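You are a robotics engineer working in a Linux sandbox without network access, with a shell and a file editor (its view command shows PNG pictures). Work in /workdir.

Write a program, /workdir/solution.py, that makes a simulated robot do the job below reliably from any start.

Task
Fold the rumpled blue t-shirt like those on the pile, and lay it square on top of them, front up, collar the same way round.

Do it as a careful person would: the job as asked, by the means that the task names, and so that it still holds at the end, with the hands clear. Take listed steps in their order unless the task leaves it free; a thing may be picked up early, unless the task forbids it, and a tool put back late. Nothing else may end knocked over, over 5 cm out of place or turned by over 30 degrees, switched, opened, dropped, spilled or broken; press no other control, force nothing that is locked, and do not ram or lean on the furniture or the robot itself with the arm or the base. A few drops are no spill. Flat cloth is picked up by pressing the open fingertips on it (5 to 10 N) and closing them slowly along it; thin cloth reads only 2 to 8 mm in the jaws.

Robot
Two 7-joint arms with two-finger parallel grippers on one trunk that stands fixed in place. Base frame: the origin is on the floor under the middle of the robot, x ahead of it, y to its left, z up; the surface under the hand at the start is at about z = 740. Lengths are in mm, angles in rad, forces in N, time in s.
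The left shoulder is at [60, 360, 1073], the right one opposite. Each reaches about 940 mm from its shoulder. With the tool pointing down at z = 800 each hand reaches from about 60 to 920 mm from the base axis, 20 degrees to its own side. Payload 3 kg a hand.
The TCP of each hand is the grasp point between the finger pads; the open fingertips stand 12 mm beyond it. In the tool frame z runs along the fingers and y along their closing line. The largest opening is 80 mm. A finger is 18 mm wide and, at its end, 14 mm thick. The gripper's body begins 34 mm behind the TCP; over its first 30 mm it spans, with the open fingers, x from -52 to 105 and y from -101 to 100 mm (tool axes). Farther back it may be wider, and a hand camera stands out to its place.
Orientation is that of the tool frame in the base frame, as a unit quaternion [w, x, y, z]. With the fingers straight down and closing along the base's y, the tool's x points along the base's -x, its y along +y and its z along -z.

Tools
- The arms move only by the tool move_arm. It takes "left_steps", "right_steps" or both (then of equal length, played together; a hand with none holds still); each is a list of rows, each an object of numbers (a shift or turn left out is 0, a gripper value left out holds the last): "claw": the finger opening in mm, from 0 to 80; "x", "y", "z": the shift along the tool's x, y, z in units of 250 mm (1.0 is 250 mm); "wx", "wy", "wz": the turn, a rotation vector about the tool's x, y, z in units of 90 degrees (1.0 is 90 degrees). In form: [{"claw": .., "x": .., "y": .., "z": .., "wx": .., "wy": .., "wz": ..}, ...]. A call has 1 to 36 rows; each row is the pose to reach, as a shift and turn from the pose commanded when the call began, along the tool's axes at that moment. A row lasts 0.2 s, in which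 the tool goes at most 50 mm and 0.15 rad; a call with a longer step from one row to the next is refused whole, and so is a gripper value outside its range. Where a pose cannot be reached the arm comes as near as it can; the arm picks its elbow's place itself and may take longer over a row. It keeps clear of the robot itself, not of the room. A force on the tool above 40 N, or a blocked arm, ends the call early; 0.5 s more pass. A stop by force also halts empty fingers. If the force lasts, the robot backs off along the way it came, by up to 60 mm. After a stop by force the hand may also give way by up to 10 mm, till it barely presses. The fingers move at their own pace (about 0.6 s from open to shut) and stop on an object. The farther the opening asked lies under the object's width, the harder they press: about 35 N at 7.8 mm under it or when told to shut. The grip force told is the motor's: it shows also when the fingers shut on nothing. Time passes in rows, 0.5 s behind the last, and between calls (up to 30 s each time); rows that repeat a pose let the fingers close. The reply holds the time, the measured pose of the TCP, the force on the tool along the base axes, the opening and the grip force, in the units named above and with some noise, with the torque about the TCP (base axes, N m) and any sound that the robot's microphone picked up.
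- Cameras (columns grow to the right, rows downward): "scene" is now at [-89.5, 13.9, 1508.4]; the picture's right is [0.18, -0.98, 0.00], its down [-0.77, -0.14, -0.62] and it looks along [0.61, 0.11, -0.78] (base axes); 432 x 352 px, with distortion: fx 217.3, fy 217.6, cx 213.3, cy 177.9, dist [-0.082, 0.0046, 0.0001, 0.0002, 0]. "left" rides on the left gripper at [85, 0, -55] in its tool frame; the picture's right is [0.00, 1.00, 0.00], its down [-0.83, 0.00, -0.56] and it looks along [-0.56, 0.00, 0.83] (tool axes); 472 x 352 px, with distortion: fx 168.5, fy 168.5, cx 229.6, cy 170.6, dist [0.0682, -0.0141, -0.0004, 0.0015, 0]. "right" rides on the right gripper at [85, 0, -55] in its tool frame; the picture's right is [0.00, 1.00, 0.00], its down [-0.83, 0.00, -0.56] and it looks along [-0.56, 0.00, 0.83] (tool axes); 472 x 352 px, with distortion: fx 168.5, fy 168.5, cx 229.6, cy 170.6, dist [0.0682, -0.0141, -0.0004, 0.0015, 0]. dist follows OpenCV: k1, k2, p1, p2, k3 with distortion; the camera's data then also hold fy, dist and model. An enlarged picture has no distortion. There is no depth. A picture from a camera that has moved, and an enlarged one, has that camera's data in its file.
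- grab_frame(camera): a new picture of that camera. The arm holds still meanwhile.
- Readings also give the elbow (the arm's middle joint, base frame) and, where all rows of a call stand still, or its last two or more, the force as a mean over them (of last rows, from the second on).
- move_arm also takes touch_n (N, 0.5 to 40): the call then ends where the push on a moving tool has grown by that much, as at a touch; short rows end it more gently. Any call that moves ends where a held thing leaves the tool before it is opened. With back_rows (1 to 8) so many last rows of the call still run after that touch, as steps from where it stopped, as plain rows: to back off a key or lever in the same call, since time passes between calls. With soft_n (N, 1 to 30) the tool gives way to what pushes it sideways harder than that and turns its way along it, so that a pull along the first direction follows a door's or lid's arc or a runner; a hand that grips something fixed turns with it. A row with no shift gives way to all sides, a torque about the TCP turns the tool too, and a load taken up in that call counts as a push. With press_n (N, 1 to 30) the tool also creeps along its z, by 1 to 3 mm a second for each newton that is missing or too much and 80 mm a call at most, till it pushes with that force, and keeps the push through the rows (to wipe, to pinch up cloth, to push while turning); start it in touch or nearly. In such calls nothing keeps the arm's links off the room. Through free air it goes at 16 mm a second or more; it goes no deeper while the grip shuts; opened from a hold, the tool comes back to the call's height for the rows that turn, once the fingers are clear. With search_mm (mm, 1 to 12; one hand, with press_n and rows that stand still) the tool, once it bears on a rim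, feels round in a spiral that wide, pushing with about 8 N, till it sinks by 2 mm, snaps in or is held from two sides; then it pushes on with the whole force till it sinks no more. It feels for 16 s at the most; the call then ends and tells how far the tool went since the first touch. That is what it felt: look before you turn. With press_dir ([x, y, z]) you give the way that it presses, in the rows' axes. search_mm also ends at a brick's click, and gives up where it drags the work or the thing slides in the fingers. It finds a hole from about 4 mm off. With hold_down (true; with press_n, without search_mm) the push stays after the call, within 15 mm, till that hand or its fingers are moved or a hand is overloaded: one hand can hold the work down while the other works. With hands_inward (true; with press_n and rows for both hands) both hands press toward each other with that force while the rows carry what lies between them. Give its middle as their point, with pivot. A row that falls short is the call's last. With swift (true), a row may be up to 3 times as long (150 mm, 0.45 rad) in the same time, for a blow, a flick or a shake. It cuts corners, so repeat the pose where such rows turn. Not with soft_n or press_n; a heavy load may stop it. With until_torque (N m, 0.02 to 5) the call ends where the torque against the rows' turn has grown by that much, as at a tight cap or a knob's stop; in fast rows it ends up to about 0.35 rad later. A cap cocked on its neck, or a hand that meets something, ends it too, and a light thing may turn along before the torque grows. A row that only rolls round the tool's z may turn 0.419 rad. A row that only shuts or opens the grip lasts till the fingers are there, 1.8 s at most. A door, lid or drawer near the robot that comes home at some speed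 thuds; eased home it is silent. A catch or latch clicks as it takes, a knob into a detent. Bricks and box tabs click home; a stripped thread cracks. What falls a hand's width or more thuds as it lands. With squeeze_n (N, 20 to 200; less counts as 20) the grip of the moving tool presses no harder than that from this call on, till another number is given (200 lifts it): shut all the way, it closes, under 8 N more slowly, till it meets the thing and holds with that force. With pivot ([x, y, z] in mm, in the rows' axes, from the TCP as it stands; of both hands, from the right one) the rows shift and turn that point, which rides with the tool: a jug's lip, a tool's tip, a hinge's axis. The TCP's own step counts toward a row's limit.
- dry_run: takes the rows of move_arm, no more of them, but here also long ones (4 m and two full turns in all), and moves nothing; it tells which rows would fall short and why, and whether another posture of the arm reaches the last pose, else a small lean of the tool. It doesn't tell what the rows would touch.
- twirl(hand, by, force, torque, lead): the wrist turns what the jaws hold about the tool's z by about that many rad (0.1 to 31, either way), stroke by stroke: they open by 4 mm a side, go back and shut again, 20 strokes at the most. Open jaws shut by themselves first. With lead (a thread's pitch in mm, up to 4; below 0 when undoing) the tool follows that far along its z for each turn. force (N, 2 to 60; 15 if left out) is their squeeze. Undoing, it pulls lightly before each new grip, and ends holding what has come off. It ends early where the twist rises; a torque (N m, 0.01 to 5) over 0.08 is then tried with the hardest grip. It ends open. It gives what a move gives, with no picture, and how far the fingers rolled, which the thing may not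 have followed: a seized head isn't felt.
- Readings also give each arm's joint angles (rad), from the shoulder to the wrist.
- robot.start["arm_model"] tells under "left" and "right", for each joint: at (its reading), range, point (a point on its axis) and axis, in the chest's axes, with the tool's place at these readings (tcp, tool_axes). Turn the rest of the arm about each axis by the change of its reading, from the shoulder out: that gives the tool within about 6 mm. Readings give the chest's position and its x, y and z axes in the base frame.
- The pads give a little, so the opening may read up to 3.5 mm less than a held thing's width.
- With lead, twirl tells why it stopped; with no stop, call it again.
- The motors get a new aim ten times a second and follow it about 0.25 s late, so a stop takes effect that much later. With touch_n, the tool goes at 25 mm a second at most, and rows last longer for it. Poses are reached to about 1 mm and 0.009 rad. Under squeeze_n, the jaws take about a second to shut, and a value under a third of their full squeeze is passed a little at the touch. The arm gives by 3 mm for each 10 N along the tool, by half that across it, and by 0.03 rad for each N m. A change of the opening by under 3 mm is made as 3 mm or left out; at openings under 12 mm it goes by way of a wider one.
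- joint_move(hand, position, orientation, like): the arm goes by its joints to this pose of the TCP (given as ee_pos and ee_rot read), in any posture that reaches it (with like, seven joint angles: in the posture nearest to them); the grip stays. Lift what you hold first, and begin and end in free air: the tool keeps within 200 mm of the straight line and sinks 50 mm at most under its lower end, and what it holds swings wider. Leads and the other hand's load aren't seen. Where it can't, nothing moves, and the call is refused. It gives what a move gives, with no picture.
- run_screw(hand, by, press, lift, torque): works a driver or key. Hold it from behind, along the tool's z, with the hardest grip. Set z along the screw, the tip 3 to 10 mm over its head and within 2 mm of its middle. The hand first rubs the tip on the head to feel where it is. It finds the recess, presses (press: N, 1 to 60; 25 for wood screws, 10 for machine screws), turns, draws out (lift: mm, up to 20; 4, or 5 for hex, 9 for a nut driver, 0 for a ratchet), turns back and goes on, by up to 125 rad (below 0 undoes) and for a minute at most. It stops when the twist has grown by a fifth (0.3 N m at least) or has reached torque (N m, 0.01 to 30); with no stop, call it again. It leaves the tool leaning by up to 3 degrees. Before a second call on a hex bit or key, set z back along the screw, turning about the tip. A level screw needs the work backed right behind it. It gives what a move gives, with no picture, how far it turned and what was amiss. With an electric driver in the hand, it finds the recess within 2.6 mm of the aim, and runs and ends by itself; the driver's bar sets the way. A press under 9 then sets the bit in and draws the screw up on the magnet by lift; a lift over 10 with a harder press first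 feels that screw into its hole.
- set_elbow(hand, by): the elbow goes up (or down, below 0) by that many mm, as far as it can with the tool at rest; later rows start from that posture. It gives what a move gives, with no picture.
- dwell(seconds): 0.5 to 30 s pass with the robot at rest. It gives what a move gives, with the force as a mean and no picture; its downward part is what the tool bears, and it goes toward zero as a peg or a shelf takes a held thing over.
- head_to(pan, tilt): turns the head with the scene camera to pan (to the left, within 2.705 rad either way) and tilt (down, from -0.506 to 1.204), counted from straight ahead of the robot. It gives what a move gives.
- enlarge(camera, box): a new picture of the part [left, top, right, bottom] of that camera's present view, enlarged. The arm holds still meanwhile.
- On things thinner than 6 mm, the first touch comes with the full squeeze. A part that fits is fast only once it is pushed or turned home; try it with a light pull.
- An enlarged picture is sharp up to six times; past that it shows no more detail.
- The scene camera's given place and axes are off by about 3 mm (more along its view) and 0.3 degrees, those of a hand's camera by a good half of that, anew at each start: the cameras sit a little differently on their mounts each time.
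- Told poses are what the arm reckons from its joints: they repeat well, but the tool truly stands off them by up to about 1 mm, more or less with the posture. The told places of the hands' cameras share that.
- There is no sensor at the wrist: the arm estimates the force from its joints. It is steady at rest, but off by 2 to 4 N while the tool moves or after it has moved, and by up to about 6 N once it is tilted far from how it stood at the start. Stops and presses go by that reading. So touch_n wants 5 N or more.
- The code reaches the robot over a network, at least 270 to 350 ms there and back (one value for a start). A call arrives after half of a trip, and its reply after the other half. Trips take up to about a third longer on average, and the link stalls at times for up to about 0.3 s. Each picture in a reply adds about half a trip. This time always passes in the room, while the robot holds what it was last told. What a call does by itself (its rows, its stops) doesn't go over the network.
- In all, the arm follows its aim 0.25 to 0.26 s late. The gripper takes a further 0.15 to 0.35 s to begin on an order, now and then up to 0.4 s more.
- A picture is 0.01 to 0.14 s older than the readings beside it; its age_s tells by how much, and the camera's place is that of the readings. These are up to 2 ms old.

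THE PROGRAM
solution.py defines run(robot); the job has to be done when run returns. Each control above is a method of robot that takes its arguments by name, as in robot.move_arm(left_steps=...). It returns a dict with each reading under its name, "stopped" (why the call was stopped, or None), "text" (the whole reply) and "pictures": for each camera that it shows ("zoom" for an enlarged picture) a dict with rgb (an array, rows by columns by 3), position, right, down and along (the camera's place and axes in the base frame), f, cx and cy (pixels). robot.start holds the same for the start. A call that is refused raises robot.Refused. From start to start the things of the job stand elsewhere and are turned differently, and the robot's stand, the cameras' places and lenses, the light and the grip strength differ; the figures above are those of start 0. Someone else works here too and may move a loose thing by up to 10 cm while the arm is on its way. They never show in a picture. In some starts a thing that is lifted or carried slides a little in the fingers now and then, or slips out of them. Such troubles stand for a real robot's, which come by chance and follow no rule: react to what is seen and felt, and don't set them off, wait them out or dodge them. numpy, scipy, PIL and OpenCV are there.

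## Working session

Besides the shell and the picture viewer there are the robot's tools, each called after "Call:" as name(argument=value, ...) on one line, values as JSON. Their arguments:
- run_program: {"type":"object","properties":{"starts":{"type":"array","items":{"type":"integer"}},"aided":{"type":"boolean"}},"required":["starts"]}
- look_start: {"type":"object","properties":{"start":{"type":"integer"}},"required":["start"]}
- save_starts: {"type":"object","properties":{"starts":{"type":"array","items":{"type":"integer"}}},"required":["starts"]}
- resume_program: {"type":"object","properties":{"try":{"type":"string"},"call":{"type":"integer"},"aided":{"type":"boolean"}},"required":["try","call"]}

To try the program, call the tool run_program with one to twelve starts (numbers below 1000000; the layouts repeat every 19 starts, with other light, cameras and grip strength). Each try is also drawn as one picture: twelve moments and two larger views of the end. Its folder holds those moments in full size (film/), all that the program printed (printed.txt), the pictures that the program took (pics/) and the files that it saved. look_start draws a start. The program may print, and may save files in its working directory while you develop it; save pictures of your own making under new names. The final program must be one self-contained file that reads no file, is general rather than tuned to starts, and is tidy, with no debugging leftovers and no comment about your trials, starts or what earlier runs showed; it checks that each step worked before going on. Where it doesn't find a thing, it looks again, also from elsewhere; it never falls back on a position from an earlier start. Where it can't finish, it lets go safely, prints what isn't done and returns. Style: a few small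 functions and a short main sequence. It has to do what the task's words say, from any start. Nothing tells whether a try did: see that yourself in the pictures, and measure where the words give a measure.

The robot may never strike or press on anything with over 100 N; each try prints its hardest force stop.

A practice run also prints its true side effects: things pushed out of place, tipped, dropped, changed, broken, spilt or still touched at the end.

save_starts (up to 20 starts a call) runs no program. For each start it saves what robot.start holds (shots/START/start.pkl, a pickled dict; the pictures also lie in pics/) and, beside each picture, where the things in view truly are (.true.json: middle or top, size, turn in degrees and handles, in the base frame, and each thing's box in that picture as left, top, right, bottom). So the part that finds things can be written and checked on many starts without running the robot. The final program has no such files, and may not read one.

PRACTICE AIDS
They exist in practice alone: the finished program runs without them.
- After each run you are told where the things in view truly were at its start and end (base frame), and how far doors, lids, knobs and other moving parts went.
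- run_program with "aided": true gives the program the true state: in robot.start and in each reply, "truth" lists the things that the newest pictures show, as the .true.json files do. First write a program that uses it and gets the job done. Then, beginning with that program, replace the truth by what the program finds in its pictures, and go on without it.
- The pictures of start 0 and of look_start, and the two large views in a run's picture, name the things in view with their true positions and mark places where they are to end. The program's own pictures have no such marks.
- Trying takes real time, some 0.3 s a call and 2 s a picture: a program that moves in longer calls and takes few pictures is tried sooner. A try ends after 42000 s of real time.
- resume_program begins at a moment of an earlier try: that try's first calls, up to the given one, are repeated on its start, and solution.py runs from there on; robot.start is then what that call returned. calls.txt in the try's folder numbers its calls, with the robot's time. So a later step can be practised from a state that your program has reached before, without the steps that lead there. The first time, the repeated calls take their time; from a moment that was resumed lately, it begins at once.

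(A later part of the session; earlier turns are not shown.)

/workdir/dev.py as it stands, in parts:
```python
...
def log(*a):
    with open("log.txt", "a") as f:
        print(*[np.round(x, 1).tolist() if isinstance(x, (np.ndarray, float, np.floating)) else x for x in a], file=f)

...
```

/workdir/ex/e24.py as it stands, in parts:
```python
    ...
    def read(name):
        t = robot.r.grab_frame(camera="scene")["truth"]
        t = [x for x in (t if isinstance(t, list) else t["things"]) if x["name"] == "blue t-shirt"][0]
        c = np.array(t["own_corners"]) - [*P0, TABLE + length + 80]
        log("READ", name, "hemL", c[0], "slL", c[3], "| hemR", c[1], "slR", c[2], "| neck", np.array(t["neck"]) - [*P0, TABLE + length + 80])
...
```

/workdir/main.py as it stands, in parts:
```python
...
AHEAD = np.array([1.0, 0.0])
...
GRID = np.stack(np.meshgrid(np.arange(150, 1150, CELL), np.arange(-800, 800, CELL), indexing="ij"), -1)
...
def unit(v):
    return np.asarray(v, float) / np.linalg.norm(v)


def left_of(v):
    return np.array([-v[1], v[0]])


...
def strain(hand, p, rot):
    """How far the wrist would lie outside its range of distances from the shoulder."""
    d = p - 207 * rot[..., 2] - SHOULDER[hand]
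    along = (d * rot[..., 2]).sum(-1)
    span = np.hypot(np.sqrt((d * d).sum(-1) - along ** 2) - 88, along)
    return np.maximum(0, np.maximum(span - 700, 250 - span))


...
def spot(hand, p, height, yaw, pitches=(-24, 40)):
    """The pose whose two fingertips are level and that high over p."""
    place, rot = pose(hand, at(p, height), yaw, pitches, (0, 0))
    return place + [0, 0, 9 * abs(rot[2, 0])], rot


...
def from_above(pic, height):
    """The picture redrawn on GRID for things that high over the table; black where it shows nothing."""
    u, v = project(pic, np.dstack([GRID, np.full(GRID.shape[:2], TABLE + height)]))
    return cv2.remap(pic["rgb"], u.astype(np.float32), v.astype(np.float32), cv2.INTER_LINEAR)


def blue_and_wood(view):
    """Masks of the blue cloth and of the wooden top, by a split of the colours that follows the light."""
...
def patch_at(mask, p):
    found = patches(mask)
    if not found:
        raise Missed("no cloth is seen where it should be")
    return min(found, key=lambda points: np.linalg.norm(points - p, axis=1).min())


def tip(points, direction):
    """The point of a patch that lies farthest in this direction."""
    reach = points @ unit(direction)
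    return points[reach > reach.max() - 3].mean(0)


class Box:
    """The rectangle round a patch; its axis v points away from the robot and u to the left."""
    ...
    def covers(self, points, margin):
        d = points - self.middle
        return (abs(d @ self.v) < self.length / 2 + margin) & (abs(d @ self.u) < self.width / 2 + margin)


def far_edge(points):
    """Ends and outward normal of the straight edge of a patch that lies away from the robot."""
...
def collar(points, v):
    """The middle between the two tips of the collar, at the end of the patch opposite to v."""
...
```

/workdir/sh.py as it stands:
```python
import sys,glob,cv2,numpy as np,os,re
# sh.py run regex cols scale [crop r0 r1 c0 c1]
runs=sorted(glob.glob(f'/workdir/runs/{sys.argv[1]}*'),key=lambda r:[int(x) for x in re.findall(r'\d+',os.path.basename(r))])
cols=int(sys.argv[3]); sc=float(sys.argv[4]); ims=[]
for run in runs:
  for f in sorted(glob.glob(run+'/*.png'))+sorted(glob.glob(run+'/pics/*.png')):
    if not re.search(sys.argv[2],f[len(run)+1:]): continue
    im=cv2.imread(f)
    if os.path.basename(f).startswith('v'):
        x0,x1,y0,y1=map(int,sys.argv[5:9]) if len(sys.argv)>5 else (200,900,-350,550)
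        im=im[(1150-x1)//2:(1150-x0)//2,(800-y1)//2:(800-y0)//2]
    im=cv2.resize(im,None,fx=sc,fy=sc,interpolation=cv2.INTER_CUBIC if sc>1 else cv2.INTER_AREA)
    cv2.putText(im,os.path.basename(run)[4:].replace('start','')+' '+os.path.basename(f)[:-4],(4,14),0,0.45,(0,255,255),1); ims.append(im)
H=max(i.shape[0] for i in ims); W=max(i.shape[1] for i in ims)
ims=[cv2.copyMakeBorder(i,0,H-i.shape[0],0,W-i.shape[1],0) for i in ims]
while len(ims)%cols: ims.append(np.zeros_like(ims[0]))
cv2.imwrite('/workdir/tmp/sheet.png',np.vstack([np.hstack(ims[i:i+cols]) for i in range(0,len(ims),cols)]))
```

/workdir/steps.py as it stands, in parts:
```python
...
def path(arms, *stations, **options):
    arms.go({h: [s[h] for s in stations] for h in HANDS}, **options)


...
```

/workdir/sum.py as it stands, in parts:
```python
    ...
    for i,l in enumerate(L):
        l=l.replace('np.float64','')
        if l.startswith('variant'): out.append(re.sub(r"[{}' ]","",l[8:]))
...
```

View /workdir/tmp/relief.png

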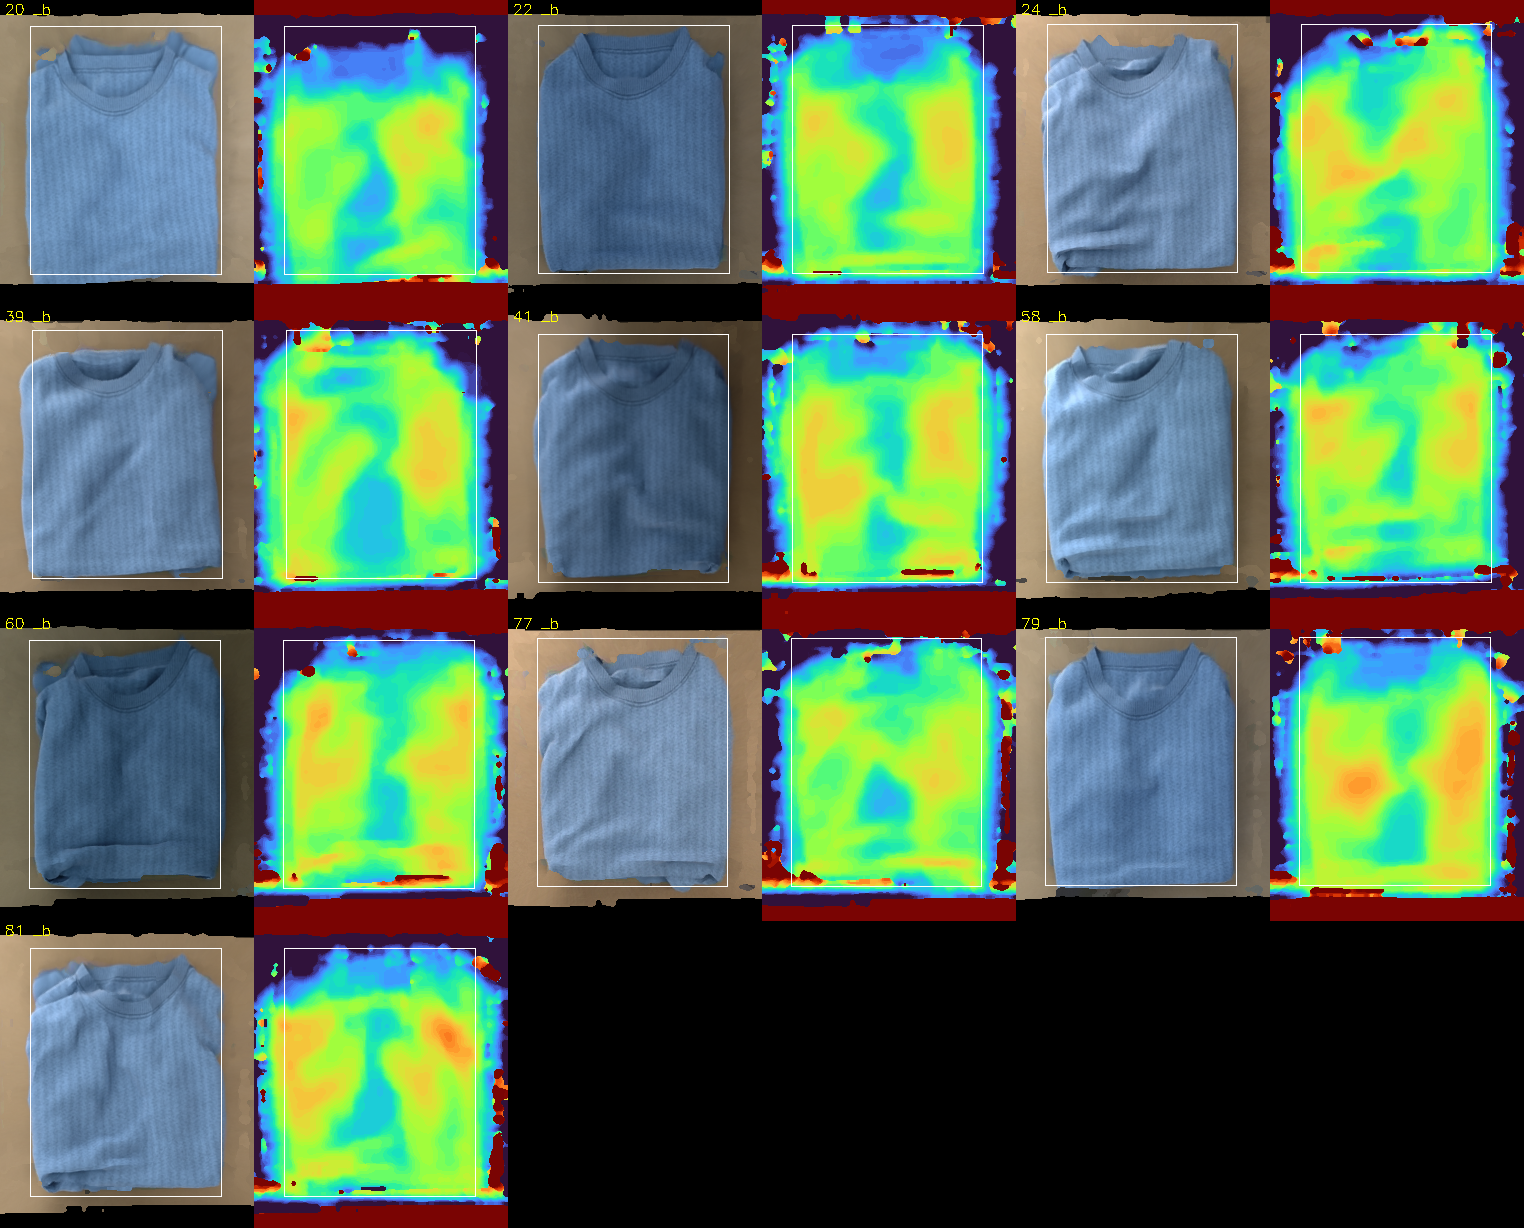

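```bash
cd /workdir; for s in 43 62; do sed -e 's/ q\[[^]]*\]//g; s/np.float64//g' runs/029_start$s/log.txt | grep -vE 'truth|wrong' | tail -n +26 | cut -c1-190 | head -42; done; python3 sh.py '029_start[46][32]' 'v\d+_side' 5 0.75 150 900 -600 500
```

```text
#31 move_arm t=65.6/812 l[632,257,956] F0.5 o35.4 r[388,-27,954] F0.1 o34.8
#32 move_arm t=67.9/814 l[524,240,1126] F-0.2 o35.4 r[523,-160,1125] F-1.7 o34.8
#33 joint_move t=71.5/816 l[524,240,1125] F0.0 o35.4 r[523,-160,1126] F-1.4 o34.8
Traceback (most recent call last):
  File "solution.py", line 563, in run
    main(Spy(robot))
    ~~~~^^^^^^^^^^^^
  File "solution.py", line 489, in main
    attempt(step, arms, scene)
    ~~~~~~~^^^^^^^^^^^^^^^^^^^
  File "solution.py", line 476, in attempt
    return step(arms, scene, extra)
  File "solution.py", line 396, in fold_side
    line = collar(shirt, v) + 141 * out
           ~~~~~~^^^^^^^^^^
  File "solution.py", line 239, in collar
    tips = [tip(near[s * (near @ left_of(v) - middle) > 0], -v + 0.1 * s * left_of(v)) for s in (1, -1)]
            ~~~^^^^^^^^^^^^^^^^^^^^^^^^^^^^^^^^^^^^^^^^^^^^^^^^^^^^^^^^^^^^^^^^^^^^^^^
  File "solution.py", line 204, in tip
    return points[reach > reach.max() - 3].mean(0)
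                          ~~~~~~~~~^^
ValueError: zero-size array to reduction operation maximum which has no identity

#31 move_arm t=62.6/792 l[632,236,954] F1.0 o35.3 r[384,-23,954] F0.0 o35.4
#32 move_arm t=64.9/793 l[528,239,1125] F2.3 o35.3 r[527,-160,1126] F2.1 o35.4
#33 joint_move t=67.7/795 l[528,239,1125] F2.6 o35.3 r[527,-159,1125] F1.2 o35.4
right length 372.9 v -1.4 neck [286.0, 38.0] ends [(146.87252608331875), (-234.48923852151637)] out [152.5, 316.9]
#36 move_arm t=71.2/798 l[409,100,955] F1.2 o35.3 r[631,-195,902] F-1.1 o35.4
#37 move_arm t=74.1/799 l[416,-267,865] F-0.1 o42.2 r[632,-195,862] F0.3 o42.4
#40 move_arm t=77.0/810 l[418,-266,784] F3.1 o42.2 r[631,-194,780] F0.6 o42.4 stops so far: 1, the hardest at 40 N | stopped in row 5 (left hand): the force on the tool passed its limit at 4
#41 move_arm t=81.2/868 l[422,-273,765] F5.3 o0.0 r[632,-194,758] F7.0 o0.0 stops so far: 1, the hardest at 40 N
#42 move_arm t=83.0/895 l[422,-273,774] F-1.1 o0.0 r[631,-194,766] F-0.1 o0.0 stops so far: 1, the hardest at 40 N
MISSED the left hand does not hold the cloth
#43 move_arm t=84.8/921 l[422,-272,774] F-1.9 o35.0 r[631,-194,766] F-0.2 o35.0 stops so far: 1, the hardest at 40 N
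#44 move_arm t=86.3/935 l[410,-257,830] F0.3 o35.0 r[631,-195,826] F-1.1 o35.0 stops so far: 1, the hardest at 40 N
#45 move_arm t=87.8/937 l[432,-160,888] F-1.0 o35.0 r[610,-188,890] F0.0 o35.0 stops so far: 1, the hardest at 40 N
Traceback (most recent call last):
  File "solution.py", line 563, in run
    main(Spy(robot))
    ~~~~^^^^^^^^^^^^
  File "solution.py", line 489, in main
    attempt(step, arms, scene)
    ~~~~~~~^^^^^^^^^^^^^^^^^^^
  File "solution.py", line 476, in attempt
    return step(arms, scene, extra)
  File "solution.py", line 392, in fold_side
    shirt = scene.survey()
  File "solution.py", line 269, in survey
    self.arms.go({h: view_pose(self.centre + [0, SIDE[h] * 200]) for h in HANDS}, rest=1)
    ~~~~~~~~~~~~^^^^^^^^^^^^^^^^^^^^^^^^^^^^^^^^^^^^^^^^^^^^^^^^^^^^^^^^^^^^^^^^^^^^^^^^^
  File "solution.py", line 125, in go
    self.play({h: t[i:i + 22] for h, t in tracks.items()}, [claw] * 22)
    ~~~~~~~~~^^^^^^^^^^^^^^^^^^^^^^^^^^^^^^^^^^^^^^^^^^^^^^^^^^^^^^^^^^
  File "solution.py", line 112, in play
    raise Failed(self.state["stopped"] or "a hand fell %.0f mm short of its place" % miss)
<run_path>.Failed: a hand fell 475 mm short of its place
```

View /workdir/tmp/sheet.png

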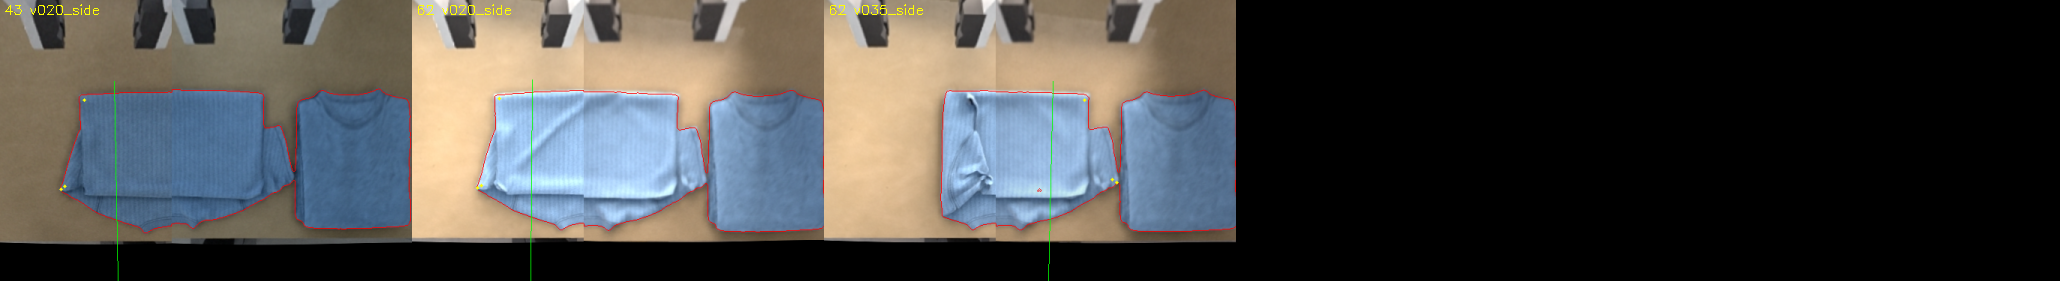

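```bash
cd /workdir && cat > surveys.py <<'EOF'
import sys,glob,json,re,os,pickle,cv2,numpy as np
sys.path.insert(0,'/workdir')
import main as M
def load(f):
    j=json.load(open(f[:-4]+'.json')); j={k:(np.array(v) if isinstance(v,list) else v) for k,v in j.items()}; j['rgb']=cv2.imread(f)[...,::-1].copy(); return j
def surveys(run):
    L=open(run+'/log.txt').read(); m=re.search(r'overview \S+ \[.*?\] \[(.*?), (.*?)\] (\S+) (\S+)',L); px,py,l,w=map(float,m.groups())
    pile=M.Box(np.array([[px+a*l/2,py+b*w/2] for a in (-1,1) for b in (-1,1)]))
    fs=sorted(glob.glob(run+'/pics/*.png')); out=[]
    for a,b in zip(fs,fs[1:]):
        if a.endswith('left.png') and b.endswith('right.png') and '000_' not in a:
            A,B=load(a),load(b)
            if A['position'][2]>1150:
                c=(A['position']+B['position'])[:2]/2
                mask=np.where(M.GRID[...,1]>c[1],*[M.blue_and_wood(M.from_above(p,10))[0] for p in (A,B)])
                out.append(M.patch_at(mask&~pile.covers(M.GRID,8),c))
    return run,out
if __name__=='__main__':
    from multiprocessing import Pool
    pickle.dump(Pool(4).map(surveys,sorted(glob.glob('/workdir/runs/02[789]*'))),open('/workdir/tmp/surveys.pkl','wb'))
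EOF
python3 surveys.py && cat > tmp/t2.py <<'EOF'
import sys,pickle,re; sys.path.insert(0,'/workdir')
import numpy as np, main as M
from main import *
def collar2(points,v,k): return (tip(points,-v+k*left_of(v))+tip(points,-v-k*left_of(v)))/2
E=[]
for run,ss in pickle.load(open('/workdir/tmp/surveys.pkl','rb')):
    L=open(run+'/log.txt').read().split('\n'); T=[]
    for i,l in enumerate(L):
        if l.startswith(('left length','right length','package')):
            T.append(eval(re.search(r'neck: (\[[^]]*\])',[x for x in L[:i] if 'neck:' in x][-1]).group(1))[:2])
    if len(T)!=len(ss)-1: T=(T+T[-1:]*3)[:len(ss)-1]
    for s,t in zip(ss[1:],T):
        v=far_edge(s)[1]
        try: c=collar(s,v)
        except Exception: c=np.array([np.nan]*2)
        E.append([c-t]+[collar2(s,v,k)-t for k in (.12,.18,.25,.32)])
E=np.array(E); print(len(E)); print('mean',np.nanmean(E,0).round(1).tolist()); print('sd',np.nanstd(E,0).round(1).tolist()); print('max|y|',np.nanmax(abs(E[...,1]),0).round(1))
for edge in (250,300,350):
  for lane in (120,140,155,170):
    v=AHEAD; out=left_of(v); p=np.array([edge+150.,lane+300])-14*unit(out-.7*v); p0=p.copy()
    while strain('right',*spot('right',p,3,50,(-24,-20)))>12: p+=3*unit(-out-.4*v)
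    print(edge,lane,np.linalg.norm(p-p0).round(),end=' | ')
  print()
for edge in (250,300,350):
    p=np.array([edge+150.,40-305])+14*unit(out+.7*v); print(strain('left',*spot('left',p,3,-50,(-24,-20))))
EOF
python3 tmp/t2.py
```

```text
107
mean [[-10.5, 0.7], [-9.3, 0.2], [-9.1, 0.0], [-8.0, -1.6], [-5.3, -4.3]]
sd [[5.1, 4.3], [5.1, 4.2], [5.5, 5.7], [6.8, 9.0], [10.7, 12.5]]
max|y| [17.6 15.3 23.7 29.  54.6]
250 120 0.0 | 250 140 3.0 | 250 155 18.0 | 250 170 30.0 | 
300 120 6.0 | 300 140 24.0 | 300 155 36.0 | 300 170 51.0 | 
350 120 30.0 | 350 140 48.0 | 350 155 60.0 | 350 170 75.0 | 
0.0
0.0
0.0
```

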